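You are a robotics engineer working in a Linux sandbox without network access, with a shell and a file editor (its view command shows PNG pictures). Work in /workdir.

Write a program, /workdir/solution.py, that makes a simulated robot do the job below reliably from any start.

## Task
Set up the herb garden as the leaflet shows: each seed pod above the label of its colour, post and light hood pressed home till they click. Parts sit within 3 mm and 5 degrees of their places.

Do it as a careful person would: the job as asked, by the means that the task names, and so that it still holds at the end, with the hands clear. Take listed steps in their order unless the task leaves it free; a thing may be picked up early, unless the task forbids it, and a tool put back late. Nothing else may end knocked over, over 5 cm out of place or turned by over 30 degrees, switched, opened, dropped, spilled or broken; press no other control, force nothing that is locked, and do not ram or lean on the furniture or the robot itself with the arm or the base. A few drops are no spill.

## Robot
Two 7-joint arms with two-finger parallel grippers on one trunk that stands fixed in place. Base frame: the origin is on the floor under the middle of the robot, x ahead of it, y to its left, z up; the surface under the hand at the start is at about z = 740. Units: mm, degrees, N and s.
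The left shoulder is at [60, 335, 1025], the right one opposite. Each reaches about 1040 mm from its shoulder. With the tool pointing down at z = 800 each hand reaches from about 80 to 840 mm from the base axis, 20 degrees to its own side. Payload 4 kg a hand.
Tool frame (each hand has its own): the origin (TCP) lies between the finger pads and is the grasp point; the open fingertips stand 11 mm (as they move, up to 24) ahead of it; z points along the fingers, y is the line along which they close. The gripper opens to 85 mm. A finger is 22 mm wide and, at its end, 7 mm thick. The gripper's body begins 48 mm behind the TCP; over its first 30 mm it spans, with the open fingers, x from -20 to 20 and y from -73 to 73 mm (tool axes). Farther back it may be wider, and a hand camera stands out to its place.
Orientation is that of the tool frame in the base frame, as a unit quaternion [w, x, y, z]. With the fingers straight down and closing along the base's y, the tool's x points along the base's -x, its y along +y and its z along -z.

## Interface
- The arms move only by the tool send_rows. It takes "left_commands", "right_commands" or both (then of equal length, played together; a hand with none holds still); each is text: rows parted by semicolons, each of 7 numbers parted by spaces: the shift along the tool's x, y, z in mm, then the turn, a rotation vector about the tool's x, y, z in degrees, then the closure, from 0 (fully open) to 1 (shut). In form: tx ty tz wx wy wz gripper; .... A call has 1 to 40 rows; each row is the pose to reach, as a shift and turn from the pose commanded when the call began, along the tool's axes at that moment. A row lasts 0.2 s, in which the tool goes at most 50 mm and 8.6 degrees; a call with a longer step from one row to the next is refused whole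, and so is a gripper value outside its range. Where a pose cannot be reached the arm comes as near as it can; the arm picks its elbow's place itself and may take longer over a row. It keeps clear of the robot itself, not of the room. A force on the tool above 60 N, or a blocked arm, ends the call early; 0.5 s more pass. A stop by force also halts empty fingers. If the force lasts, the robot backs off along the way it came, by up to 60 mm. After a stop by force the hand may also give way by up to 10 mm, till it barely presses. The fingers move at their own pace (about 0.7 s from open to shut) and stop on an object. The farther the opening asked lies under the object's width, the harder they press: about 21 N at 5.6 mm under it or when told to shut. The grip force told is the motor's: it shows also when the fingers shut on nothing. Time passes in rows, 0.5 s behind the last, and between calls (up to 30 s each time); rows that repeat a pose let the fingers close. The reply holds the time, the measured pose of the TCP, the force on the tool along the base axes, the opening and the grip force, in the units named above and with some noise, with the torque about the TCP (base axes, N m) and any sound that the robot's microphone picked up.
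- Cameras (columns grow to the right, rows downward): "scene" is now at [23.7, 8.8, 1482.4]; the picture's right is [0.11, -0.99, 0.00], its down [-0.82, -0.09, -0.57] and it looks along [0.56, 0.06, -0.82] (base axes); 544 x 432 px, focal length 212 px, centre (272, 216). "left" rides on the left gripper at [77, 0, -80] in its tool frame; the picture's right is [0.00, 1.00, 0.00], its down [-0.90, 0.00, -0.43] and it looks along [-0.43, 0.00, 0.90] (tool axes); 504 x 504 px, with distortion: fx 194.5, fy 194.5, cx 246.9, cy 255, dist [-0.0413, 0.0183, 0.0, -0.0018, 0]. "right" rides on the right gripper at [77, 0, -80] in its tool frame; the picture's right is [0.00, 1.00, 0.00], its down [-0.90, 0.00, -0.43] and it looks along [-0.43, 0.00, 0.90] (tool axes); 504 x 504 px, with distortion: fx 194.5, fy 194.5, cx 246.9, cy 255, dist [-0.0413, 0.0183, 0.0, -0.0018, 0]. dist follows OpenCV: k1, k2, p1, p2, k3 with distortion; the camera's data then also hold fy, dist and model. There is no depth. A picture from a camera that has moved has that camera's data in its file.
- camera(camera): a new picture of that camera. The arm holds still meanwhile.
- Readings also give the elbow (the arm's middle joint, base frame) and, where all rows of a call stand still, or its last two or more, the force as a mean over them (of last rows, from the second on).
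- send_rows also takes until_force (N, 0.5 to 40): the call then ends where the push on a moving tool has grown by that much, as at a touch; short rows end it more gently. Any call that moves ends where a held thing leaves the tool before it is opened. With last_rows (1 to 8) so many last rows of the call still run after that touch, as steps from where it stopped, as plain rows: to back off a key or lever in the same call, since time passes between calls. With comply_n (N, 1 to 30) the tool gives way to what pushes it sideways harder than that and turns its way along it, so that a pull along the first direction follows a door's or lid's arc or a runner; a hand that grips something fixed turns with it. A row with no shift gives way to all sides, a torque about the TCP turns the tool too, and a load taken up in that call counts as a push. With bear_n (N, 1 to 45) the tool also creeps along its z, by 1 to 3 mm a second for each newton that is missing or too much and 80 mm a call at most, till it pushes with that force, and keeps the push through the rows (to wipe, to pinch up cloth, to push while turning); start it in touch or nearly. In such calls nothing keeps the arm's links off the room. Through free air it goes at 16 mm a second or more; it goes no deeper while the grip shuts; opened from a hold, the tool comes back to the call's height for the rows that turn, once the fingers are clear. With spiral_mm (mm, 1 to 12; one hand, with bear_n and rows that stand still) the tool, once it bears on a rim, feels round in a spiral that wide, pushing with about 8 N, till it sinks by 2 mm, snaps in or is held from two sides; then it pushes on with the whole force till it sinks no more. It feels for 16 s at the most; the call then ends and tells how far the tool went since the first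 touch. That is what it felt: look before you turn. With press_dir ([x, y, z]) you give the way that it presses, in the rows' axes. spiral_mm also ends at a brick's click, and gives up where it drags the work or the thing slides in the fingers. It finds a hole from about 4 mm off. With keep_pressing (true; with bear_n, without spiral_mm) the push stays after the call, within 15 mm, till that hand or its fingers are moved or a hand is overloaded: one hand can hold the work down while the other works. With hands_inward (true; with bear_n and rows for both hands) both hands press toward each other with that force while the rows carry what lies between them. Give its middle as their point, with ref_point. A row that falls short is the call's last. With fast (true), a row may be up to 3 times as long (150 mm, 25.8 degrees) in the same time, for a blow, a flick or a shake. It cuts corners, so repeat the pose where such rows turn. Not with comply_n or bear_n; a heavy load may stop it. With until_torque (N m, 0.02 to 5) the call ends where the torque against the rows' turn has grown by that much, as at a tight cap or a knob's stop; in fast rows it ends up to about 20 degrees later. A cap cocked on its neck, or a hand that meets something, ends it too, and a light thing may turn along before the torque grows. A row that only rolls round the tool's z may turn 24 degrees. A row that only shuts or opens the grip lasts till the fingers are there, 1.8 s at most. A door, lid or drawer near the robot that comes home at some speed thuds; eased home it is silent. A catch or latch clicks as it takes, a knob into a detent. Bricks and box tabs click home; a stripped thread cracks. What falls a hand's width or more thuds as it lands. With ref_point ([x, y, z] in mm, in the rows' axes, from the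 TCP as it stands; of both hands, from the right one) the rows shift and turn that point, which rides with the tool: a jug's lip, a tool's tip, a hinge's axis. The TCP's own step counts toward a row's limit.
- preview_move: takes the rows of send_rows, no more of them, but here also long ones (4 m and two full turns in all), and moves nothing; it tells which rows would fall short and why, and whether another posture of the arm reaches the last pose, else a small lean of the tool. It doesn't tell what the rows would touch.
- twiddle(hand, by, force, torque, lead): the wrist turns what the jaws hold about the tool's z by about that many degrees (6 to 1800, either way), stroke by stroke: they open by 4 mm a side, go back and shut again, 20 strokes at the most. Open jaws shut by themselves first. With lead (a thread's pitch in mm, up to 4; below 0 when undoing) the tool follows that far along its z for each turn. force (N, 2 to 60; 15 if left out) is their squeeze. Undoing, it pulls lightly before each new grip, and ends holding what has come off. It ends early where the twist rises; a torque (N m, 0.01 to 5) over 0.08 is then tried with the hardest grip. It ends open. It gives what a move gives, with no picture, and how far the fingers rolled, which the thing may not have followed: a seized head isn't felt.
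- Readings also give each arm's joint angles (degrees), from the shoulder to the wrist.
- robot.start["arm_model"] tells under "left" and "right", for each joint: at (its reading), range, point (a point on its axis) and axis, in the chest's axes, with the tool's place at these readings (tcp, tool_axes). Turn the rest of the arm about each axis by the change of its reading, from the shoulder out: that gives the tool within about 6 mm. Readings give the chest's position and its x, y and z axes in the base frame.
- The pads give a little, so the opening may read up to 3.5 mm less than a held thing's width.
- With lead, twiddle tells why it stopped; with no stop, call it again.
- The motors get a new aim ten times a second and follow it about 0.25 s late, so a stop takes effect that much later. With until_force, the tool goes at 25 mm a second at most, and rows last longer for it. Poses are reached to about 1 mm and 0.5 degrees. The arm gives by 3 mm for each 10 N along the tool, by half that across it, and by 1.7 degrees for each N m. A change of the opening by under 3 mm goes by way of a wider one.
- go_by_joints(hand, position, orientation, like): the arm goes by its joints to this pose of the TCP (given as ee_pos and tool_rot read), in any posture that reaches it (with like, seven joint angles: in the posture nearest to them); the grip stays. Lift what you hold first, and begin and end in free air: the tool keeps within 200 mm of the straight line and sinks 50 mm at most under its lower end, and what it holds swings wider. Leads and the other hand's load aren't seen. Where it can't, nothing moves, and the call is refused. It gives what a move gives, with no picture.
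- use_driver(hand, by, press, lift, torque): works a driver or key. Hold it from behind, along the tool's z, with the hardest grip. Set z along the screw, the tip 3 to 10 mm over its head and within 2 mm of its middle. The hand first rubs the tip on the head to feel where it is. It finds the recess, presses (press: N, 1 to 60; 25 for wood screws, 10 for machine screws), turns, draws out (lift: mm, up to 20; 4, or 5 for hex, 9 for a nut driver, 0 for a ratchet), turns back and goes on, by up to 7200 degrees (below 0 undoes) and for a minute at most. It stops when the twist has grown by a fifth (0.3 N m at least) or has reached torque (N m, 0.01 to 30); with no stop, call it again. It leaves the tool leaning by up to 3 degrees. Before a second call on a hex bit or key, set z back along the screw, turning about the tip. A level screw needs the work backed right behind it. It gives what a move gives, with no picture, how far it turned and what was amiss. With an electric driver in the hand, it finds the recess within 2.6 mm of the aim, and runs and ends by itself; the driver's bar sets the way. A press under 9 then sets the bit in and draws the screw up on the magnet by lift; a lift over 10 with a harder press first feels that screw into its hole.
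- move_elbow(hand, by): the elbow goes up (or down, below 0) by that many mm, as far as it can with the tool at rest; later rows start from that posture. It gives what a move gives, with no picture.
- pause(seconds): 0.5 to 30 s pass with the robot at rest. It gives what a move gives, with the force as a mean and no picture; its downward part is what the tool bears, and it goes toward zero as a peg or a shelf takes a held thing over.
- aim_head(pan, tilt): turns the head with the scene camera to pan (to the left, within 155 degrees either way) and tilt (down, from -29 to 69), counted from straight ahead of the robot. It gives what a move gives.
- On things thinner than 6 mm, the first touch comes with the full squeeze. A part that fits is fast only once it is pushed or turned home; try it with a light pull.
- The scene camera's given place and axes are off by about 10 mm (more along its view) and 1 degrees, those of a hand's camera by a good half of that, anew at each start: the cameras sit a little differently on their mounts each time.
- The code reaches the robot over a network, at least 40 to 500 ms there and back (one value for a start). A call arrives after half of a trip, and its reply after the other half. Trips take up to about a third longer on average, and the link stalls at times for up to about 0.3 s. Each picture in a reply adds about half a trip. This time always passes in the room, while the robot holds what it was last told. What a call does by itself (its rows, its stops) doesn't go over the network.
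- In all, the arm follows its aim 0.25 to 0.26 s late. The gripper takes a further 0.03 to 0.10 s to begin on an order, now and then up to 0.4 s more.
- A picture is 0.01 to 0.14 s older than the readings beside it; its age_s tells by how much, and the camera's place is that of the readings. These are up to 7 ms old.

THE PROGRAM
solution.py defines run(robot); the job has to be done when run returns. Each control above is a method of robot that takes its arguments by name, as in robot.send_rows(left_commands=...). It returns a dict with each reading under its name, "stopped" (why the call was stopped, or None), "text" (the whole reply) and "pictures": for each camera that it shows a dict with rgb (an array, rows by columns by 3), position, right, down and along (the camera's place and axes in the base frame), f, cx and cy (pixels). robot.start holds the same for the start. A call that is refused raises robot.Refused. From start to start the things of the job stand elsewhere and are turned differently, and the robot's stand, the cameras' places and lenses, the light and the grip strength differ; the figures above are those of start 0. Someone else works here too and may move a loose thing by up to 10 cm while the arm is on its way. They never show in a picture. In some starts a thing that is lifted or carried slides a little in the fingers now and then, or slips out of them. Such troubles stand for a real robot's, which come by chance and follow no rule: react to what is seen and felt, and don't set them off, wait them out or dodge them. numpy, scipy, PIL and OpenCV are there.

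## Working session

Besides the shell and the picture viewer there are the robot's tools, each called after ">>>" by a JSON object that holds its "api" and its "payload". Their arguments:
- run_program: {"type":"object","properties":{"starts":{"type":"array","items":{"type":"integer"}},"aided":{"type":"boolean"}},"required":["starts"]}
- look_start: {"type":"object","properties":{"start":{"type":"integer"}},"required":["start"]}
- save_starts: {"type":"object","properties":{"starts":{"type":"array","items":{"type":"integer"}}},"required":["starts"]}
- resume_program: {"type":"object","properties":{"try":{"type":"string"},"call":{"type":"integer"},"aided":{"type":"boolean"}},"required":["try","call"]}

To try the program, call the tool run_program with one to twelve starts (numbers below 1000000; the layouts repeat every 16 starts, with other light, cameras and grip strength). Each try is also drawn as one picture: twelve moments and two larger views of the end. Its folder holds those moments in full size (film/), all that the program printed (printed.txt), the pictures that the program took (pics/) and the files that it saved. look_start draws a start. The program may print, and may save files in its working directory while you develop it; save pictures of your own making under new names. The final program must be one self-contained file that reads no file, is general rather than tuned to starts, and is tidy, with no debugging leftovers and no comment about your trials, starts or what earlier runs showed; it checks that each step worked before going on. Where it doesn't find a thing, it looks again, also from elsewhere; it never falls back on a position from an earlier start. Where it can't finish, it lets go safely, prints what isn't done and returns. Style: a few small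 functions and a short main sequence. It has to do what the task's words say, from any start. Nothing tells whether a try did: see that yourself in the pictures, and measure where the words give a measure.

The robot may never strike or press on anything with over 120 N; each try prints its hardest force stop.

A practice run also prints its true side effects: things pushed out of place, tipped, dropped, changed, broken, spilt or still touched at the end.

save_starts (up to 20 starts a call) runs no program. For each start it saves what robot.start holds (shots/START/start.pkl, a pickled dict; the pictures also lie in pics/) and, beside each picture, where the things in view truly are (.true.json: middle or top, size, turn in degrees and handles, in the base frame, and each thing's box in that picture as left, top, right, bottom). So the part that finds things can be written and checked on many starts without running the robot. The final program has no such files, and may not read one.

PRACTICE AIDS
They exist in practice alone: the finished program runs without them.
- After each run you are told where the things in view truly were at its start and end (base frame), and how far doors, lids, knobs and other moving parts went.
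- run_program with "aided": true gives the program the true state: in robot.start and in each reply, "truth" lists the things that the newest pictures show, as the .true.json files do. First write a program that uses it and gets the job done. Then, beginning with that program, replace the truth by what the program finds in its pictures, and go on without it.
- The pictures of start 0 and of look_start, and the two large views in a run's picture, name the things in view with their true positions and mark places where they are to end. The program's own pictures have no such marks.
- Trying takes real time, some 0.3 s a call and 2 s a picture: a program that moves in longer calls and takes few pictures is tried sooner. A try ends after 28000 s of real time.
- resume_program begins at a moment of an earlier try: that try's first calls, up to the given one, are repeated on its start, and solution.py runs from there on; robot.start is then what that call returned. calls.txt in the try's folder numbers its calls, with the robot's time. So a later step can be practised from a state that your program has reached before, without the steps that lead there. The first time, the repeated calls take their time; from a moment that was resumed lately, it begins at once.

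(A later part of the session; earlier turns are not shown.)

```bash
cd /workdir; cat src/d_*.py src/e_*.py src/f_*.py
```

```text
# ---------------------------------------------------------------- pictures

class View:
    """One picture of a hand camera."""

    def __init__(self, arm, picture):
        self.arm, self.picture, self.tool = arm, picture, arm.pose
        u, _, v = np.linalg.svd(np.c_[picture["right"], picture["down"], picture["along"]])
        self.mount = pose(*picture["position"])
        self.mount[:3, :3] = u @ v
        self.rgb = np.asarray(picture["rgb"], np.float32) + 1
        self.fingers = [apply(self.tool, piece) for piece in finger_pieces(arm.opening)]

    @property
    def frame(self):
        return self.mount @ pose(*self.arm.camera_fix)

    def project(self, points):
        lens = self.picture
        k1, k2, p1, p2, k3 = lens["dist"]
        q = apply(inv(self.frame), points)
        x, y = (np.clip(q[..., i] / np.maximum(q[..., 2], 1e-3), -4, 4) for i in (0, 1))
        r = x * x + y * y
        g = 1 + r * (k1 + r * (k2 + r * k3))
        return np.stack([lens["f"] * (x * g + 2 * p1 * x * y + p2 * (r + 2 * x * x)) + lens["cx"] - 0.5,
                         lens["fy"] * (y * g + p1 * (r + 2 * y * y) + 2 * p2 * x * y) + lens["cy"] - 0.5], -1)

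    def cover(self, pieces, margin):
        """Mask of the pixels on or near these convex pieces."""
        mask = np.zeros(self.rgb.shape[:2], np.uint8)
        for piece in pieces:
            cv2.fillConvexPoly(mask, cv2.convexHull(np.round(self.project(piece)).astype(np.int32)), 1)
        return cv2.dilate(mask, np.ones((2 * margin + 1,) * 2, np.uint8)) > 0

    def lookup(self, image, points):
        """The picture's values where these points show, and whether they are in sight."""
        uv = self.project(points)
        at = np.moveaxis(uv[..., ::-1], -1, 0)
        return map_coordinates(image, at, order=1), map_coordinates(self.open, at, order=0)

    @cached_property
    def open(self):
        mask = np.zeros(self.rgb.shape[:2], bool)
        mask[4:-4, 4:-4] = True
        return mask & ~self.cover(self.fingers, 3)

    @cached_property
    def balanced(self):
        """The picture with the table made grey."""
        return self.rgb / np.float32(np.exp([0, *self.arm.wood[:2]]))

    @cached_property
    def logs(self):
        r, g, b = np.log(cv2.GaussianBlur(self.rgb, (0, 0), 0.8)).transpose(2, 0, 1)
        return np.stack([g - r, b - r, (r + g + b) / 3])

    @cached_property
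    def tint(self):
        """Log of green over red, blue over red and brightness, all 0 on the bare table."""
        return self.logs - self.arm.wood[:, None, None]

    def shows(self, colour, points):
        """For each point: whether it shows this colour, and whether it is in sight."""
        low, high = np.reshape(TINTS[colour], (2, 3, 1, 1))
        value, seen = self.lookup(1.0 * ((self.tint > low) & (self.tint < high)).all(0), points)
        return value * seen, seen


def grid(xs, ys, zs):
    return np.stack(np.meshgrid(xs, ys, zs, indexing="ij"), -1).squeeze()


def wood_colour(views):
    """The commonest colour on the table."""
    table = grid(np.arange(320, 780, 8), np.arange(-400, 600, 8), [TABLE])
    samples = np.hstack([[value[seen] for value, seen in (view.lookup(layer, table) for layer in view.logs)]
                         for view in views])
    colour = np.percentile(samples, 35, axis=1)
    for _ in range(4):
        colour = np.median(samples[:, (abs(samples[:2].T - colour[:2]) < 0.05).all(1)], axis=1)
    return colour


class Clutter:
    """Room taken by things that are not part of the job: leaflets, walls, other kits."""
    LOW, STEP = np.array([420.0, -600.0, TABLE + 8]), 8.0

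    def __init__(self, views, known):
        cells = self.LOW + self.STEP * grid(range(85), range(175), range(14))
        votes, free = np.zeros(cells.shape[:3]), np.zeros(cells.shape[:3], bool)
        for view in views:
            a, b, _ = view.tint
            other = cv2.dilate(((abs(a) > 0.045) | (abs(b) > 0.075)).astype(np.uint8), np.ones((3, 3))) > 0
            taken, seen = view.lookup(1.0 * (other & ~view.cover(known, 7)), cells)
            votes += seen
            free |= seen & (taken < 0.5)
        self.taken = ~free & (votes > 0)
        self.taken = np.logical_and.accumulate(maximum_filter(self.taken, (3, 3, 1)), axis=2) & self.taken
        self.field = distance_transform_edt(~self.taken, self.STEP) - distance_transform_edt(self.taken, self.STEP) / 2

    def room(self, points):
        """Distance of each point from the clutter; what stands tall is taken to go on upward."""
        at = (np.asarray(points) - self.LOW) / self.STEP
        return map_coordinates(self.field, np.c_[at[:, :2], at[:, 2].clip(0, 13)].T, order=1, cval=199) - 2

# ---------------------------------------------------------------- measuring

def silhouette(eye, outline, T):
    """Points along the silhouette as seen from `eye`, and the outward normal of the sight cone at each."""
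    cones, points, normals = [], [], []
    for piece in (*outline.pieces, *outline.beside):
        rays = apply(T, piece) - eye
        ahead = rays.mean(0)
        across = np.cross(ahead, [0.6, 0.8, 0.0])
        flat = rays @ np.c_[across, np.cross(ahead, across) / np.linalg.norm(ahead)] / (rays @ ahead)[:, None]
        corners = rays[cv2.convexHull(np.float32(flat * 1000), returnPoints=False)[:, 0]]
        after = np.roll(corners, -1, 0)
        outward = np.cross(after, corners)
        outward /= np.linalg.norm(outward, axis=1)[:, None] + 1e-9
        ends = np.cumsum(np.linalg.norm(after - corners, axis=1))
        along = np.arange(0.7, ends[-1], 1.5)
        side = np.searchsorted(ends, along)
        back = (ends[side] - along) / np.diff(ends, prepend=0)[side]
        points.append(after[side] + back[:, None] * (corners - after)[side])
        normals.append(outward[side])
        cones.append(outward)
    keep = []
    for k, rays in enumerate(points):
        outside = [(rays @ cone.T).max(1) > 0 for j, cone in enumerate(cones) if j != k]
        keep.append(np.all([flag != outline.hole for flag in outside] + [np.full(len(rays), k < len(outline.pieces))], axis=0))
    keep = np.concatenate(keep)
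    return np.vstack(points)[keep] + eye, np.vstack(normals)[keep]


def find_edges(view, outline, T, reach, visible, floor=0):
    """Looks across the silhouette for its edge.

    Gives the points, the outward gradient (pixels per mm) and how many pixels the edge
    lies outside of each, NaN where there is none.
    """
    points, normals = silhouette(view.frame[:3, 3], outline, T)
    uv = view.project(points)
    travelled = np.cumsum(np.linalg.norm(np.diff(uv, axis=0, prepend=uv[:1]), axis=1))
    keep = (np.diff(travelled // 2.5, prepend=-1) > 0) & map_coordinates(visible, uv.T[::-1], order=0)
    keep &= points[:, 2] > floor
    points, normals, uv = points[keep], normals[keep], uv[keep]
    sight = points - view.frame[:3, 3]
    tangent = view.project(points + np.cross(sight, normals) / np.linalg.norm(sight, axis=1)[:, None] * 0.1) - uv
    outward = tangent[:, ::-1] * [1, -1] / np.linalg.norm(tangent, axis=1)[:, None]
    scale = ((view.project(points + 0.1 * normals) - uv) * outward).sum(1) * 10
    outward *= np.sign(scale)[:, None]
    if not len(points):
        return points, normals, scale
    steps = np.arange(-reach - 2, reach + 2.01, 0.25)
    where = np.float32(uv[:, None] + steps[:, None] * outward[:, None])
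    colours = cv2.remap(view.balanced, where[..., 0], where[..., 1], cv2.INTER_CUBIC, None, cv2.BORDER_REPLICATE)
    profile = colours @ np.atleast_2d(MIXES[outline.mix]).T / colours.mean((1, 2), keepdims=True)
    slope = (gaussian_filter1d(profile, 3, axis=1, order=1, mode="nearest") * (4 if outline.hole else -4)).max(2)
    peaks = (slope > np.roll(slope, 1, 1)) & (slope >= np.roll(slope, -1, 1)) & (abs(steps) <= reach)
    merit = np.where(peaks & (slope > 0.07), slope * np.exp(-0.5 * (steps / reach) ** 2), 0)
    best = merit.argmax(1)
    return points, normals * abs(scale)[:, None], np.where(merit.max(1) > 0, steps[best], np.nan)


def lever(frame, points, gradient):
    """Change of each edge (pixels) per mm and degree that the points move in `frame`."""
    pull, arm = gradient @ frame[:3, :3], apply(inv(frame), points)
    return np.c_[pull, np.radians(np.cross(arm, pull)[:, ::-1])]


def fit(views, parts, play, hiding=(), pivot=None, arms=(), reaches=(6, 4, 2, 2), floor=0):
    """Moves the parts, within `play` (mm and degrees about a level frame or `pivot`), onto their edges.

    The cameras of `arms` are corrected along with them. Gives for each part the share of its
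    silhouette that was found.
    """
    movers = list(parts) + list(arms)
    spread = np.concatenate([play] * len(parts) + [CAMERA_PLAY] * len(arms))
    moved = np.concatenate([np.zeros(6)] * len(parts) + [arm.camera_fix for arm in arms])
    frames = [pose(*part.middle) if pivot is None else pivot for part in parts]
    starts = [inv(frame) @ part.T for frame, part in zip(frames, parts)]
    visible = [view.open & ~view.cover(hiding, 2) for view in views]
    for reach in reaches:
        rows, offsets, owners = [], [], []
        for (view, mask), (k, part) in product(zip(views, visible), enumerate(parts)):
            for outline in part.kind.outlines:
                points, gradient, offset = find_edges(view, outline, part.T, reach, mask, floor)
                block = np.zeros((len(points), len(movers), 6))
                block[:, k] = lever(frames[k] @ pose(*moved[6 * k:6 * k + 3]), points, gradient)
                if view.arm in arms:
                    block[:, movers.index(view.arm)] = -lever(view.frame, points, gradient)
                rows.append(block.reshape(len(points), moved.size) * spread)
                offsets.append(offset)
                owners.append(np.full(len(points), k))
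        offsets, owners = np.concatenate(offsets), np.concatenate(owners)
        found = ~np.isnan(offsets)
        A, b, step = np.vstack(rows)[found], offsets[found], np.zeros(moved.size)
        for width in (reach / 2, reach / 3, reach / 5, reach / 5):
            weighted = A.T / (1 + ((b - A @ step) / width) ** 2)
            step = np.linalg.solve(weighted @ A + np.eye(moved.size), weighted @ b - moved / spread)
        moved += step * spread
        for k, part in enumerate(parts):
            part.T = frames[k] @ pose(*moved[6 * k:6 * k + 6]) @ starts[k]
        for k, arm in enumerate(arms, len(parts)):
            arm.camera_fix = moved[6 * k:6 * k + 6].copy()
    hits = owners[found][abs(b - A @ step) < 1.0]
    return np.bincount(hits, minlength=len(parts)) / (np.bincount(owners, minlength=len(parts)) + 4)


CAMERA_PLAY = (3.5, 3.5, 7.0, 0.5, 0.5, 0.5)
STANDING = (10.0, 10.0, 0.05, 10.0, 0.01, 0.01)


def play_of(part):
    """How a part on the table may have moved; a round one that stands has no turn to find."""
    return (10.0, 10.0, 0.05, 0.01, 0.01, 0.01) if part.kind.turns == ANY and abs(part.T[2, 2]) > 0.99 else STANDING


# ---------------------------------------------------------------- finding

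def patches(views, mark, z, count):
    """Where a patch of this colour and size shows best at height z: x, y and turn."""
    colour, half_x, half_y, _ = mark
    cells = grid(np.arange(240, 1100, 4), np.arange(-600, 760, 4), [z])
    hits, seen = np.sum([view.shows(colour, cells) for view in views], axis=0)
    share = hits / (seen + 1.0)
    steps = 4 * np.arange(-(half_x // 4) - 5, half_x // 4 + 6)
    turns, scores = range(0, 180, 3) if half_x > half_y else (0,), []
    for turn in turns:
        local = abs(grid(steps, steps, [0]) @ pose(yaw=turn)[:3, :2]) - [half_x - 12, half_y - 12]
        outside = np.linalg.norm(local.clip(0), axis=2) - 12
        patch, ring = outside < -1, (outside > 3) & (outside < 11)
        scores.append(cv2.filter2D(share, -1, patch / patch.sum() - ring / ring.sum()))
    best, turn = np.max(scores, axis=0), np.argmax(scores, axis=0)
    peaks = sorted(zip(*np.nonzero((best == maximum_filter(best, 9)) & (best > 0.12))), key=lambda at: -best[at])
    return [(*cells[at][:2], turns[turn[at]], best[at]) for at in peaks[:count]]


def resting(name, pitch, roll, level):
    """The pose of a part that lies this way on this level."""
    T = pose(pitch=pitch, roll=roll)
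    return raised(T, level - Part(name, T).foot)


def pieces_above(parts, level):
    return [piece for part in parts for piece in part.pieces if piece[:, 2].max() > level + 3]


def best_lie(views, name, x, y, turn, rest, hiding=()):
    """Fits a part with its mark near x, y in every turn; gives the best one and its support."""
    kind = KINDS[name]
    mark = apply(rest, [0, 0, kind.mark[3]])
    spinning = kind.turns == ANY and abs(rest[2, 2]) > 0.99
    yaws = (0, 180) if kind.mark[1] > kind.mark[2] else (0,) if spinning else ANY[::2]
    tries = [Part(name, pose(x, y, 0, turn + yaw) @ pose(*-mark[:2]) @ rest) for yaw in yaws]
    support = fit(views, tries, STANDING, hiding, reaches=(7, 4, 3, 2))
    return support.max(), tries[support.argmax()]


def candidates(views, name, count, known, level=TABLE, lies=((0, 0),)):
    """Places where a part of this kind may rest on this level, each with its merit."""
    mark = KINDS[name].mark
    for rest in (resting(name, *lie, level) for lie in lies):
        z = apply(rest, [0, 0, mark[3]])[2]
        for x, y, turn, clearness in patches(views, mark, z, count + 4):
            if room([[x, y, z]], known)[0] > 4:
                support, part = best_lie(views, name, x, y, turn, rest, pieces_above(known, max(level, z - 35)))
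                yield support * clearness ** 0.5, part


def read_labels(views, garden):
    """The colours of the labels on the tank's front, in the order of the holes, if they are plain."""
    spots = np.array([[apply(garden, (u + du, -50, z)) for du in (-12, 0, 12) for z in (45, 50, 55)] for u in HOLES])
    facing = [view for view in views if apply(inv(garden), view.frame[:3, 3])[1] < -65]
    votes = {colour: sum((view.shows(colour, spots)[0].mean(1) for view in facing), np.zeros(4)) for colour in COLOURS}
    second, best = sorted((sum(votes[colour][i] for i, colour in enumerate(order)), order)
                          for order in permutations(COLOURS))[-2:]
    return best[1] if best[0] - second[0] > 0.8 else None
```

```bash
cd /workdir; cat src/g_*.py src/h_*.py src/z_*.py
```

```text
# ---------------------------------------------------------------- planning

@dataclass
class Plan:
    cost: float
    arm: Arm = None
    grasp: np.ndarray = None     # the tool's pose on the part
    width: float = 0.0
    start: np.ndarray = None
    goal: np.ndarray = None


def top_grasps(kind):
    """Grasps from above: cost, pose on the part and width."""
    for tilt, (x, y, heading, width) in product((0, 10, -10, 20, -20, 30, 40, 50), kind.grasps):
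        grasp = tool((x, y, kind.grip), heading, tilt) @ pose(z=9 - fingertip(width))
        yield (tilt / 35) ** 2 + 2 * (x != 0), grasp, width


def side_grasps(kind):
    """Grasps from all sides, for a part that has fallen over."""
    width = kind.grasps[0][3]
    for tilt, height, shift in product(range(-180, 180, 10), (kind.grip - 3, kind.grip - 12), (0, 4, -4)):
        yield abs(shift) / 10, tool((0, 0, height), 0, tilt) @ pose(x=shift, z=7 - fingertip(width)), width


def approach_cost(arm, T, width, level, others, clutter):
    """Cost of coming down to T and leaving again; infinite where that can't be done."""
    if abs(T[2, 1]) > 0.05 or arm.strain(T) == np.inf or apply(T, hand_points(width))[:, 2].min() < level + 1.5:
        return np.inf
    knee, top = (arm.way_up(T, clutter) * 2)[:2]
    strain = max(arm.strain(stop) for stop in (T, raised(T, 50), knee, top))
    if strain == np.inf:
        return strain
    low, middle, high = (apply(stop, hand_points(width + 12)) for stop in (T, knee, top))
    points = np.vstack([low, 0.5 * low + 0.5 * middle, middle, 0.7 * middle + 0.3 * high, 0.3 * middle + 0.7 * high])
    free = min(room(points[points[:, 2] < 960], others).min(), clutter.room(points).min() + 6)
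    return np.inf if free < 3 else strain + 5 * max(1 - free / 22, 0) ** 2


def plan_move(arms, part, grasps, goals, others, clutter):
    """The easiest way to take a part to one of the goals, which come with their costs."""
    best = Plan(np.inf)
    starts = [part.T @ pose(yaw=turn) for turn in (ANY if part.kind.turns == ANY else (0,))]
    beside = [other for other in others if room(goals[0][1][None, :3, 3] * [1, 1, 0] + (TABLE + 65) * UP, [other])[0] > 0]
    for (cost, grasp, width), arm in product(grasps, arms):
        if cost >= best.cost:
            continue
        picks = [(cost + approach_cost(arm, T @ grasp, width, part.foot, others, clutter), T) for T in starts]
        picks = [pick for pick in picks if pick[0] < best.cost]
        places = [(extra + approach_cost(arm, T @ grasp, width, TABLE, beside, clutter), T)
                  for extra, T in goals if picks and cost + extra < best.cost]
        for (first, start), (second, goal) in product(picks, places):
            turn = wrap(stance(start @ grasp)[0] - stance(goal @ grasp)[0])
            if first + second + (turn / 180) ** 2 < best.cost:
                best = Plan(first + second + (turn / 180) ** 2, arm, grasp, width, start, goal)
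    return best


def between(arm, A, B):
    """Poses from A to B, turning so that the camera never faces the shoulder."""
    ends = []
    for T in (A, B):
        heading, tilt = stance(T)
        outward = np.degrees(np.arctan2(*(T[:3, 3] - arm.shoulder)[1::-1]))
        ends.append([*T[:2, 3], min(A[2, 3], B[2, 3]), outward + wrap(heading - outward), tilt])
    count = int((abs(np.diff(ends, axis=0)) / [18, 18, 1, 5, 5]).max()) + 2
    return [tool(row[:3], *row[3:]) for row in np.linspace(*ends, count)]


def low_way(arm, end, load, others, clutter):
    """A way from the hand's pose to `end` that clears everything by a finger's width and no more."""
    points = np.vstack([hand_points(45), load])
    tight = min(15, *(clutter.room(apply(T, points)).min() - 4 for T in (arm.aim, end)))

    def lift(T):
        for height in range(0, 330, 15):
            at = apply(raised(T, height), points)
            if (arm.strain(raised(T, height)) < np.inf and at[:, 2].min() > TABLE + 15
                    and clutter.room(at).min() > tight and room(at, others).min() > 15):
                return height
        return np.inf

    for first, last in sorted(product((0, 70, 140, 210), (0, 70)), key=sum):
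        stops = [arm.aim, arm.drawn_in(arm.aim, first), arm.drawn_in(end, last), end]
        way = [T for A, B in zip(stops, stops[1:]) for T in between(arm, A, B)[:-1]] + [end]
        heights = maximum_filter([T[2, 3] + lift(T) for T in way], 3)
        if heights.max() < np.inf:
            return [raised(T, z - T[2, 3]) for T, z in zip(way, heights)] + [end]
    raise Trouble("there is no free way to carry it")


# ---------------------------------------------------------------- the job

# Places to look from: x, y, heading and tilt of the hand.
LOOKOUTS = {"right": ((520, -40, 40, 10), (600, -130, -30, 15), (640, -270, -5, 20), (400, -300, -20, 5)),
            "left": ((520, 100, -50, 10), (700, 330, 5, 25), (560, 400, 70, 10), (380, 250, -10, 5))}
NUDGES = [(0, 0), (0, 0)] + [(r * np.cos(a), r * np.sin(a)) for r in (1.0, 1.9) for a in 2.5 * np.arange(5) + r]
SMALL = (*COLOURS, "pot", "dome")


class Job:
    def __init__(self, robot):
        self.arms = [Arm(robot, side) for side in LOOKOUTS]
        self.first_views = [View(arm, robot.start["pictures"][arm.side]) for arm in self.arms]
        self.garden = self.clutter = self.labels = self.stand = None
        self.loose, self.placed = [], []
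        self.surveys, self.doubt = 0, "nothing has been looked at"

    # ---- what is where

    def steps(self):
        """Every part with its seat on the garden, in the leaflet's order."""
        rows = [zip(names, HOLES, [0] * 4) for names in (["pot"] * 4, self.labels or COLOURS, ["dome"] * 4)]
        return [("deck", 0, 0), *(step for row in rows for step in row), ("post", 0, SOCKET), ("hood", 0, 0)]

    def undone(self):
        return [step for step in self.steps() if step not in self.placed]

    def seated(self, step):
        name, x, y = step
        return Part(name, self.garden @ pose(x, y, KINDS[name].seat))

    def built(self):
        return [Part("tank", self.garden), *map(self.seated, self.placed)]

    def others(self, part=None):
        return [other for other in (*self.built(), self.stand, *self.loose) if other is not part]

    def survey(self):
        """Looks over the table with both hands, from new angles each time, and finds all the parts."""
        views, self.first_views = self.first_views, []
        swerve = (0, -1, 1)[self.surveys % 3]
        self.surveys += 1
        for arm in self.arms:
            self.make_way(arm)
            arm.open(85)
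            for x, y, heading, tilt in LOOKOUTS[arm.side]:
                arm.swing(tool((x - 15 * abs(swerve), y + 20 * swerve, TRAVEL), heading + 15 * swerve, tilt))
                views.append(arm.look())
        if self.clutter is None:
            self.calibrate(views)
        self.find_garden(views)
        self.find_loose(views)
        if self.clutter is None:
            self.stand = Part("stand", raised(self.nearest("post").T, -6))
            self.clutter = Clutter(views, pieces_above(self.others(), TABLE))
        if self.labels is None:
            self.labels = read_labels(views, self.garden) or self.look_at_labels(views)
        self.doubt = None

    def calibrate(self, views):
        """Takes the table's colour and corrects the cameras' places, on more and more of the parts."""
        for arm in self.arms:
            arm.wood = wood_colour([view for view in views if view.arm is arm])
        for names in (("deck", "tank"), ("deck", "tank", "hood"), ("deck", "tank", "hood", *COLOURS, "pot")):
            parts = []
            for name in names:
                count = 4 if name == "pot" else 1
                parts += self.best(candidates(views, name, count, parts), name, count, 0)
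            fit(views, parts, STANDING, arms=self.arms, reaches=(8, 6, 4, 3, 2, 2))

    def look_at_labels(self, views):
        """Takes the camera round to the tank's front until the labels can be read."""
        def cost(option):
            arm, T = option
            eye = apply(inv(self.garden) @ T, [77, 0, -80])
            return approach_cost(arm, T, 73, TABLE, self.others(), self.clutter) + abs(eye[1] + 190) / 40

        for u in (0, -70, 70):
            options = [(arm, tool(apply(self.garden, (u, y, 200)), heading, tilt)) for arm in self.arms
                       for y in (-50, -80, -110) for heading in ANY for tilt in (0, 15)]
            arm, T = min(options, key=cost)
            if cost((arm, T)) < np.inf:
                self.come_over(arm, T, 73)
                views.append(arm.look())
                if labels := read_labels(views, self.garden):
                    return labels
        raise Trouble("the labels can't be read")

    def best(self, found, name, count, least=0.18):
        parts = []
        for merit, part in sorted(found, key=lambda entry: -entry[0]):
            known_other = self.clutter and self.clutter.room([part.middle])[0] < -1
            if merit > least and not known_other and room([part.middle], parts)[0] > 4:
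                parts.append(part)
        if len(parts) < count:
            raise Trouble(f"a {name} is not to be seen")
        return parts[:count]

    def find_garden(self, views):
        name, level = ("deck", TABLE + KINDS["deck"].seat) if self.placed else ("tank", TABLE)
        T = self.best(candidates(views, name, 1, [], level), name, 1)[0].T
        flip = 180 * (bool(self.placed) and T[:3, 0] @ self.garden[:3, 0] < 0)
        self.garden = pose(*T[:2, 3], TABLE, yaw_of(T) + flip)

    def find_loose(self, views):
        self.loose, fallen = [], self.clutter is not None
        for name in ("deck", "hood", "post", *SMALL):
            count = sum(step[0] == name for step in self.undone())
            levels = [TABLE + 6 * (name == "post")] + [TABLE + 74] * (name in SMALL and bool(self.placed))
            lies = [(0, 0), *KINDS[name].falls * fallen]
            found = [(merit, part) for level in levels if count
                     for merit, part in candidates(views, name, count, self.built() + self.loose, level, lies)
                     if level < TABLE + 10 or room([part.middle * [1, 1, 0] + level * UP], self.built())[0] < 1]
            self.loose += self.best(found, name, count)

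    def nearest(self, name):
        return min((part for part in self.loose if part.name == name), key=lambda part: gap(part.T, self.garden))

    def find_garden_again(self, view, held=()):
        """Measures the garden in a close picture."""
        tank, *placed = self.built()
        base = placed[0] if placed else tank
        hiding = [piece for part in (*placed[1:], *held) for piece in part.pieces]
        if fit([view], [base], (3, 3, 0.05, 1.5, 0.01, 0.01), hiding, reaches=(7, 4, 2, 2))[0] < 0.4:
            raise Trouble("the garden is not where it was")
        self.garden = pose(*base.T[:2, 3], TABLE, yaw_of(base.T))

    # ---- moving

    def make_way(self, arm):
        """Lifts both hands, and takes the other one aside."""
        for other in self.arms:
            other.rise(self.clutter)
            aside = tool((330, 400 * other.sign, 1030), 0, 0)
            if other is not arm and gap(other.pose, aside) > 30:
                other.swing(aside)

    def come_over(self, arm, T, width):
        """Goes up, across and down to a hand's width above T, opening for a part of this width."""
        self.make_way(arm)
        *knee, top = arm.way_up(T, self.clutter)
        arm.swing(top)
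        arm.closure = 1 - (width + 12) / 85
        arm.go(*(stop for stop in knee if stop[2, 3] > T[2, 3] + 50), raised(T, 50))

    def is_as_thought(self, part, view):
        """Tries the other ways a part may lie against a close picture, and keeps the best."""
        if part.name in ("deck", "hood"):
            return True
        lies = [(0, 0), *part.kind.falls * (self.surveys > 1)]
        x, y, _ = apply(part.T, [0, 0, part.kind.mark[3]])
        support, rival = max((best_lie([view], part.name, x, y, 0, resting(part.name, *lie, part.foot))
                              for lie in lies), key=lambda entry: entry[0])
        if support < max(fit([view], [part], play_of(part))[0] + 0.1, 0.55):
            return True
        part.T = rival.T
        return False

    def pick(self, part, plan):
        """Looks, goes round the part, looks again and grips it; gives its pose in the hand.

        Gives None where the first look shows that it needs another plan.
        """
        def measure(view, reaches=(7, 4, 2, 2)):
            before = part.T
            if fit([view], [part], play_of(part), reaches=reaches)[0] < 0.35:
                raise Trouble(f"the {part.name} is not where it was")
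            return gap(part.T, before)

        arm, part.T = plan.arm, plan.start
        self.come_over(arm, part.T @ plan.grasp, plan.width)
        view = arm.look()
        if not self.is_as_thought(part, view) or measure(view, (9, 5, 3, 2)) > 8:
            return None
        target = part.T @ plan.grasp
        if not arm.move(raised(target, 45), target, step=5, until_force=5) or measure(arm.look()) > 3.5:
            raise Trouble(f"the fingers did not get round the {part.name}")
        arm.shut(plan.width)
        measure(arm.look())
        hold = inv(arm.pose) @ part.T
        arm.go(raised(arm.aim, 50))
        return hold

    def carry(self, arm, part, hold, T):
        load = Part(part.name, hold).body
        arm.go(*low_way(arm, T @ inv(hold), load, self.others(part), self.clutter))

    def let_go(self, arm):
        if arm.read("ft_force")[2] > 5:
            arm.move(raised(arm.pose, 0.5))
        arm.open(arm.held_width + 12)
        arm.go(raised(arm.aim, 55))

    def set_down(self, arm, part, hold, T):
        """Stands the held part on the table."""
        self.carry(arm, part, hold, raised(T, 45))
        arm.move(raised(T @ inv(hold), 8))
        arm.move(raised(T @ inv(hold), -2), step=1, until_force=3)
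        self.let_go(arm)
        part.T = T

    def aim_at(self, arm, step, hold, turn):
        """Measures the garden and the held part anew; gives the hand's pose with the part seated."""
        view, held = arm.look(), Part(step[0], arm.pose @ hold)
        if held.name in SMALL:
            slid = Part(held.name, held.T)
            if fit([view], [slid], (1.0, 0.5, 1.5, 0.01, 1, 0.01), pivot=arm.pose, reaches=(5, 3, 2))[0] > 0.55:
                held = slid
        self.find_garden_again(view, [held])
        return self.seated(step).T @ pose(yaw=turn) @ inv(held.T) @ arm.pose

    def insert(self, arm, step, hold, turn):
        """Eases the held part into its seat, trying a little aside where it catches."""
        kind = KINDS[step[0]]
        arm.go(raised(self.aim_at(arm, step, hold, turn), kind.lead))
        for nudge in NUDGES:
            seat = pose(*nudge) @ self.aim_at(arm, step, hold, turn)
            arm.move(raised(seat, kind.lead - 3), raised(seat, -2), step=1.3, until_force=3)
            short = arm.pose[2, 3] - seat[2, 3]
            if short < kind.slack:
                return seat
            arm.go(raised(arm.aim, max(kind.lead - short, 3)))
        raise Trouble(f"the {step[0]} does not go in")

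    def press_home(self, arm, seat):
        for force in (30, 40):
            arm.move(raised(arm.aim, (seat - arm.aim)[2, 3] - 15), step=2.5, until_force=force)
            if "snap" in arm.reading["text"] or "click" in arm.reading["text"]:
                return
            arm.move(raised(arm.pose, 0.5))
        if arm.pose[2, 3] - seat[2, 3] > 1.5:
            raise Trouble("it does not click home")

    def shows_seated(self, arm, step):
        """Whether the part of this step is seen to sit in its place, from here or from a little higher."""
        for height in (0, 25):
            arm.go(raised(arm.aim, height)) if height else None
            view, part = arm.look(), self.seated(step)
            if self.placed:
                self.find_garden_again(view, [part])
            part = self.seated(step)
            support = fit([view], [part], (2, 2, 2, 1, 2, 2), floor=TABLE + (86 if part.name in COLOURS else 68))[0]
            off = np.linalg.norm(part.middle - self.seated(step).middle)
            if support > (0.4 if part.name in ("post", "hood") else 0.62) and off < 5:
                return True
        return False

    def put_aside(self, part):
        """Takes a part to a free spot, standing it up or at least turning it so that it can be."""
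        spots = grid(np.arange(440, 681, 20), np.arange(-300, 421, 20), [TABLE + 20]).reshape(-1, 3)
        free = np.minimum(room(spots, self.others(part)), self.clutter.room(spots)) - abs(spots[:, 0] - 560) / 20
        spots = [spots[np.where(side * spots[:, 1] > 0, free, -99).argmax()] for side in (1, -1)]
        goals = [(0, pose(x, y, TABLE, yaw)) for x, y, _ in spots for yaw in ANY]
        upright = lean_of(part.T) < 20
        if not upright:
            goals += [(6, pose(x, y, 0, 180) @ resting(part.name, *part.kind.falls[0], TABLE)) for x, y, _ in spots]
        grasps = top_grasps(part.kind) if upright else side_grasps(part.kind)
        plan = plan_move(self.arms, part, grasps, goals, self.others(part), self.clutter)
        if plan.arm is None:
            raise Trouble(f"the {part.name} can't be gripped where it is")
        if (hold := self.pick(part, plan)) is not None:
            self.set_down(plan.arm, part, hold, plan.goal)

    def fit_in(self, part, step, plan):
        """Takes a part to its seat. Where it can't be seated it goes back on the table."""
        arm, hold = plan.arm, self.pick(part, plan)
        if hold is None:
            return
        try:
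            self.carry(arm, part, hold, raised(plan.goal, part.kind.lead + 25))
            seat = self.insert(arm, step, hold, yaw_of(inv(self.garden) @ plan.goal))
            if part.name in ("post", "hood"):
                self.press_home(arm, seat)
            self.let_go(arm)
        except Trouble:
            if arm.held_width:
                arm.move(raised(arm.aim, 30))
                self.set_down(arm, part, hold, part.T)
                raise
            self.come_over(arm, raised(plan.goal @ plan.grasp, 10), plan.width)
        if not self.shows_seated(arm, step):
            raise Trouble(f"the {part.name} is not in its place")
        self.loose.remove(part)
        self.placed.append(step)

    def advance(self):
        """Does the next step of the leaflet, or what has to come before it."""
        if self.doubt:
            self.survey()
        step = self.undone()[0]
        part, plan = self.nearest(step[0]), Plan(np.inf)
        if lean_of(part.T) < 20:
            goals = [(0, self.seated(step).T @ pose(yaw=turn)) for turn in part.kind.turns]
            plan = plan_move(self.arms, part, top_grasps(part.kind), goals, self.others(part), self.clutter)
        if plan.arm:
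            self.fit_in(part, step, plan)
        else:
            self.put_aside(part)


def run(robot):
    job = Job(robot)
    for _ in range(len(job.steps()) + 15):
        try:
            if job.undone():
                job.advance()
        except (Trouble, robot.Refused) as trouble:
            job.doubt = trouble
    job.make_way(None)
    if job.undone():
        print(f"Not done ({job.doubt}):", ", ".join(name for name, *_ in job.undone()))
```

```bash
cd /workdir; cat build.sh dev/spy.py dev/common.py dev/sv.py dev/t21.py; for s in 53 60; do echo == $s; grep -nE "STEP (post|hood)|^!|^END" runs/013_start$s/log.txt | cut -c1-120 | head -20; done
```

```text
cd /workdir; cat src/[a-z]_*.py > solution.py; [ "$1" = dev ] && cat dev/spy.py >> solution.py; python3 -c "import ast;ast.parse(open('solution.py').read())"; wc -l solution.py


import pickle, time, traceback
_log = open('log.txt', 'w')
def say(*a): print(*a, file=_log, flush=True)
class Spy:
    def __init__(s,robot): s.r=robot; s.start=robot.start; s.Refused=robot.Refused; s.f=open('spy.txt','w'); s.k=0; s.last=robot.start; s.truth=None
    def __getattr__(s,n):
        def f(**k):
            s.k+=1
            try: r=getattr(s.r,n)(**k)
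            except s.Refused as e: print(s.k,n,'REFUSED',e,file=s.f,flush=True); raise
            if n=='camera':
                d=dict(r); d['readings']={a:b for a,b in s.last.items() if a not in('pictures','truth')}; d['where']=[x.name for x in traceback.extract_stack()][-5:-2]; s.truth=r.get('truth')
                pickle.dump(d,open(f'c{s.k:03d}.pkl','wb'))
            else:
                s.last=r; h=k.get('hand') or ('left' if 'left_commands' in k else 'right')
                print(s.k,n[:4],[x.name for x in traceback.extract_stack() if x.name not in('send','move','go','<genexpr>','f','g')][-1],r['t'],h,r[h+'_ee_pos'],'w',r[h+'_grip_width'],'F',r[h+'_ft_force'],np.round(r[h+'_joint angles']).astype(int).tolist(),(r['stopped'] or '')[:70],[l for l in r['text'].split('\n') if 'heard' in l] or '',file=s.f,flush=True)
            return r
        return f
HT={'tank':(18,70),'deck':(0,30),'pot':(0,39),'dome':(0,37),'post':(0,170),'hood':(31,24)}
def true_err(p):
    best=None
    for t in SPY.truth or []:
        w=t['name'].split(); n=w[0] if w[-1]=='pod' else w[-1]
        if n!=p.name or (n=='pot' and w[0]!='net'): continue
        c,h=HT.get(n,(0,47)); e=apply(p.T,[0,c,h/2])-t['centre']
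        if best is None or np.linalg.norm(e)<np.linalg.norm(best[:3]): best=np.r_[e,wrap(2*(yaw_of(p.T)-t['yaw']))/2*(p.kind.turns!=ANY),lean_of(p.T)-t['tilt']]
    return '' if best is None else f'err {best.round(1)}'
_fit=fit
def fit(views,parts,play,*a,**k):
    T0=parts[0].T; u=_fit(views,parts,play,*a,**k); who=traceback.extract_stack()[-2].name
    if who!='best_lie': say('   ',SPY.k,who,parts[0].name,u.round(2),'d',(parts[0].T-T0)[:3,3].round(1),round(yaw_of(inv(T0)@parts[0].T),1),true_err(parts[0]))
    return u
def hook(cls,name,after=None,before=None):
    old=getattr(cls,name)
    def g(*a,**k):
        if before: before(*a)
        try: r=old(*a,**k)
        except Trouble as e:
            if name=='advance': say('! TROUBLE',name,e,'call',SPY.k)
            raise
        if after: after(r,*a)
        return r
    setattr(cls,name,g)
hook(Job,'survey',lambda r,j:say('survey',SPY.k,j.labels,j.garden[:2,3].round(1),round(yaw_of(j.garden)),[(p.name,*p.middle.round().astype(int).tolist(),int(lean_of(p.T))) for p in j.loose],[a.camera_fix.round(1).tolist() for a in j.arms]))
hook(Job,'advance',before=lambda j:say('STEP',j.undone()[0],'call',SPY.k))
hook(Job,'put_aside',before=lambda j,p:say('! aside',p.name,'call',SPY.k))
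hook(Job,'pick',before=lambda j,p,q:say('  plan',round(q.cost,2),q.arm.side,p.T[:2,3].round(),stance(q.start@q.grasp).round(),stance(q.goal@q.grasp).round(),'w',q.width))
hook(Job,'insert',lambda r,j,arm,*a:say('  in',round(arm.pose[2,3]-r[2,3],1),'call',SPY.k))
hook(Job,'press_home',lambda r,j,arm,s:say('  pressed',round(arm.pose[2,3]-s[2,3],1),'snap' in arm.reading['text']))
_run=run
def run(robot):
    global SPY
    np.set_printoptions(suppress=True,linewidth=250); SPY=Spy(robot); t=time.process_time(); _run(SPY); say('END',SPY.k,SPY.last['t'],'cpu',round(time.process_time()-t))
import pickle,glob,sys,json,time,os
for f in sorted(glob.glob('/workdir/src/[a-y]_*.py')): exec(compile(open(f).read(),f,'exec'))
class Rb: pass
def arms_for(start):
    rb=Rb(); rb.start=start; return {s:Arm(rb,s) for s in('left','right')}
def view_of(r,arms):
    side,pic=list(r['pictures'].items())[0]; a=arms[side]
    if 'readings' in r: a.reading=r['readings']
    return View(a,pic)
def survey(s):
    L=pickle.load(open(f'/workdir/runs/010_start{s}/survey.pkl','rb')); arms=arms_for(pickle.load(open(f'/workdir/shots/{s}/start.pkl','rb')))
    tr={}
    for r in L:
        for t in r['truth']: tr[t['name'],tuple(t['centre'])]=t
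    return arms,[view_of(r,arms) for r in L[:9]],list(tr.values())
def sheet(ims,f,cols):
    h=max(i.shape[0] for i in ims); w=max(i.shape[1] for i in ims); W=np.zeros((h*((len(ims)+cols-1)//cols),w*cols,3),np.uint8)
    for i,m in enumerate(ims):
        m=np.clip(m,0,255); W[i//cols*h:i//cols*h+m.shape[0],i%cols*w:i%cols*w+m.shape[1]]=m if m.ndim==3 else m[...,None]
    cv2.imwrite('/workdir/dev/'+f,W[...,::-1])
HT={'tank':(18,70),'deck':(0,30),'pot':(0,39),'dome':(0,37),'post':(0,170),'hood':(31,24)}
def truth_parts(tr):
    out=[]
    for t in tr:
        w=t['name'].split(); n=w[0] if w[-1]=='pod' else w[-1]
        if n not in KINDS or (n=='pot' and w[0]!='net'): continue
        c,h=HT.get(n,(0,47)); T=pose(*t['centre'],t['yaw'])@pose(0,-c,-h/2)
        if abs(T[2,3]-740)<1.1: T[2,3]=740
        p=Part(n,T); p.raw=t; out.append(p)
    return out
def run_pics(d):
    s=int(d.split('start')[-1]); st=pickle.load(open(f'/workdir/shots/{s}/start.pkl','rb')); arms=arms_for(st)
    V=[View(a,st['pictures'][k]) for k,a in arms.items()]; F=sorted(glob.glob(d+'/p[0-9]*.pkl')); tr={}
    for f in F[:7]:
        r=pickle.load(open(f,'rb')); V.append(view_of(r,arms))
        for t in r['truth']: tr[t['name'],tuple(t['centre'])]=t
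    return arms,V,list(tr.values()),F[7:]
def all_surveys():
    for s in (1,2,3,4,8,10,12,15): yield (s,*survey(s))
    for d in sorted(glob.glob('/workdir/runs/01[12]_*')): yield (int(d.split('start')[-1]),*run_pics(d)[:3])
def set_wood(arms,V):
    for a in arms.values(): a.wood=wood_colour([v for v in V if v.arm is a])
def overlay(v,parts,size=300,hiding=(),gain=1.4):
    Q=[];O=[]
    for p in parts:
        for o in p.kind.outlines:
            P,g,off=find_edges(v,o,p.T,2,v.open&~v.cover(hiding,2)); Q.append(v.project(P)); O.append(off)
    q=np.vstack(Q); O=np.concatenate(O)
    if not len(q): return np.zeros((size,size,3))
    c=(q.min(0)+q.max(0))/2; h=(q.max(0)-q.min(0)).max()/2+10; k=size/2/h
    im=cv2.warpAffine(np.clip(v.rgb*gain*110/np.median(v.rgb[:300]),0,255).astype(np.uint8),np.array([[k,0,size/2-k*c[0]],[0,k,size/2-k*c[1]]]),(size,size),flags=cv2.INTER_CUBIC)
    for a,o in zip((q-c)*k+size/2,O): cv2.circle(im,tuple(np.round(a).astype(int)),1,(0,255,255) if abs(o)<1 else (255,0,255),-1)
    return im
from common import *
np.set_printoptions(suppress=True,linewidth=220,precision=1)
LOOKOUTS.update(left=(),right=())
def job_for(arms,V):
    j=Job.__new__(Job); j.arms=[arms['right'],arms['left']]; j.garden=j.clutter=j.labels=j.stand=None; j.loose=[]; j.placed=[]; j.surveys=0
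    j.first_views=list(V); j.make_way=lambda a:None
    def co(arm,T,w): j.note=(arm.side,T[:3,3].round(),stance(T).round(),apply(inv(j.garden)@T,[77,0,-80]).round()); raise Trouble('look')
    j.come_over=co; j.note=''
    for a in j.arms: a.open=lambda w:None
    try: j.survey()
    except Trouble as e:
        if str(e)!='look': raise
    del j.make_way,j.come_over
    for a in j.arms: del a.open
    return j
if __name__=='__main__':
  for s,arms,V,tr in all_surveys():
    if s%2!=int(sys.argv[1]): continue
    t0=time.time(); j=job_for(arms,V)
    P=truth_parts(tr); err=sorted([(round(min(gap(p.T,q.T)+(abs(wrap(len(p.kind.turns)*yaw_of(inv(p.T)@q.T)))/3 if len(p.kind.turns)<3 else 0) for q in j.others() if q.name==p.name),1).item(),p.name) for p in P])[-3:]
    print(s,err,j.labels==COLOURS,j.note,round(time.time()-t0),flush=True)
    pickle.dump((j.garden,[(p.name,p.T) for p in j.loose],j.stand.T,j.clutter.taken,j.clutter.field,[(a.camera_fix,a.wood) for a in j.arms]),open(f'job{s}.pkl','wb'))
from sv import *
for s,arms,V,tr in all_surveys():
    if s!=3: continue
    j=job_for(arms,V); p=j.nearest('hood'); j.placed=j.steps()[:-1]; j.loose=[p]; print(p.T[:2,3],yaw_of(p.T),j.garden[:2,3],yaw_of(j.garden))
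    for c,G,w in top_grasps(p.kind):
        for a in j.arms:
            T=p.T@G; Q=j.seated(j.undone()[0]).T@G
            print(a.side,stance(T),approach_cost(a,T,w,740,j.others(p),j.clutter),round(a.strain(T),1),a.posture(T)[0],j.clutter.room(apply(T,hand_points(w+12))).min().round(),'|',stance(Q),approach_cost(a,Q,w,740,[],j.clutter),a.posture(Q)[0]) if a.side=='left' else 0
== 53
189:! TROUBLE advance the post does not go in call 297
210:! TROUBLE advance the post does not go in call 371
231:! TROUBLE advance the garden is not where it was call 431
239:! TROUBLE advance the garden is not where it was call 468
247:! TROUBLE advance the garden is not where it was call 505
255:! TROUBLE advance the garden is not where it was call 542
263:! TROUBLE advance the garden is not where it was call 579
271:! TROUBLE advance the garden is not where it was call 616
279:! TROUBLE advance the garden is not where it was call 653
287:! TROUBLE advance the garden is not where it was call 690
295:! TROUBLE advance the garden is not where it was call 727
303:! TROUBLE advance the garden is not where it was call 764
311:! TROUBLE advance the garden is not where it was call 801
319:! TROUBLE advance the garden is not where it was call 838
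327:! TROUBLE advance the garden is not where it was call 875
335:! TROUBLE advance the garden is not where it was call 912
336:END 914 1829.8 cpu 78
== 60
8:! TROUBLE advance the deck is not where it was call 23
197:! TROUBLE advance the garden is not where it was call 314
205:! TROUBLE advance the garden is not where it was call 353
213:! TROUBLE advance the garden is not where it was call 392
221:! TROUBLE advance the garden is not where it was call 431
229:! TROUBLE advance the garden is not where it was call 470
237:! TROUBLE advance the garden is not where it was call 509
245:! TROUBLE advance the garden is not where it was call 548
253:! TROUBLE advance the garden is not where it was call 587
261:! TROUBLE advance the garden is not where it was call 626
269:! TROUBLE advance the garden is not where it was call 665
277:! TROUBLE advance the garden is not where it was call 704
285:! TROUBLE advance the garden is not where it was call 743
293:! TROUBLE advance the garden is not where it was call 782
301:! TROUBLE advance the garden is not where it was call 821
309:! TROUBLE advance the garden is not where it was call 860
310:END 862 1893.2 cpu 89
```

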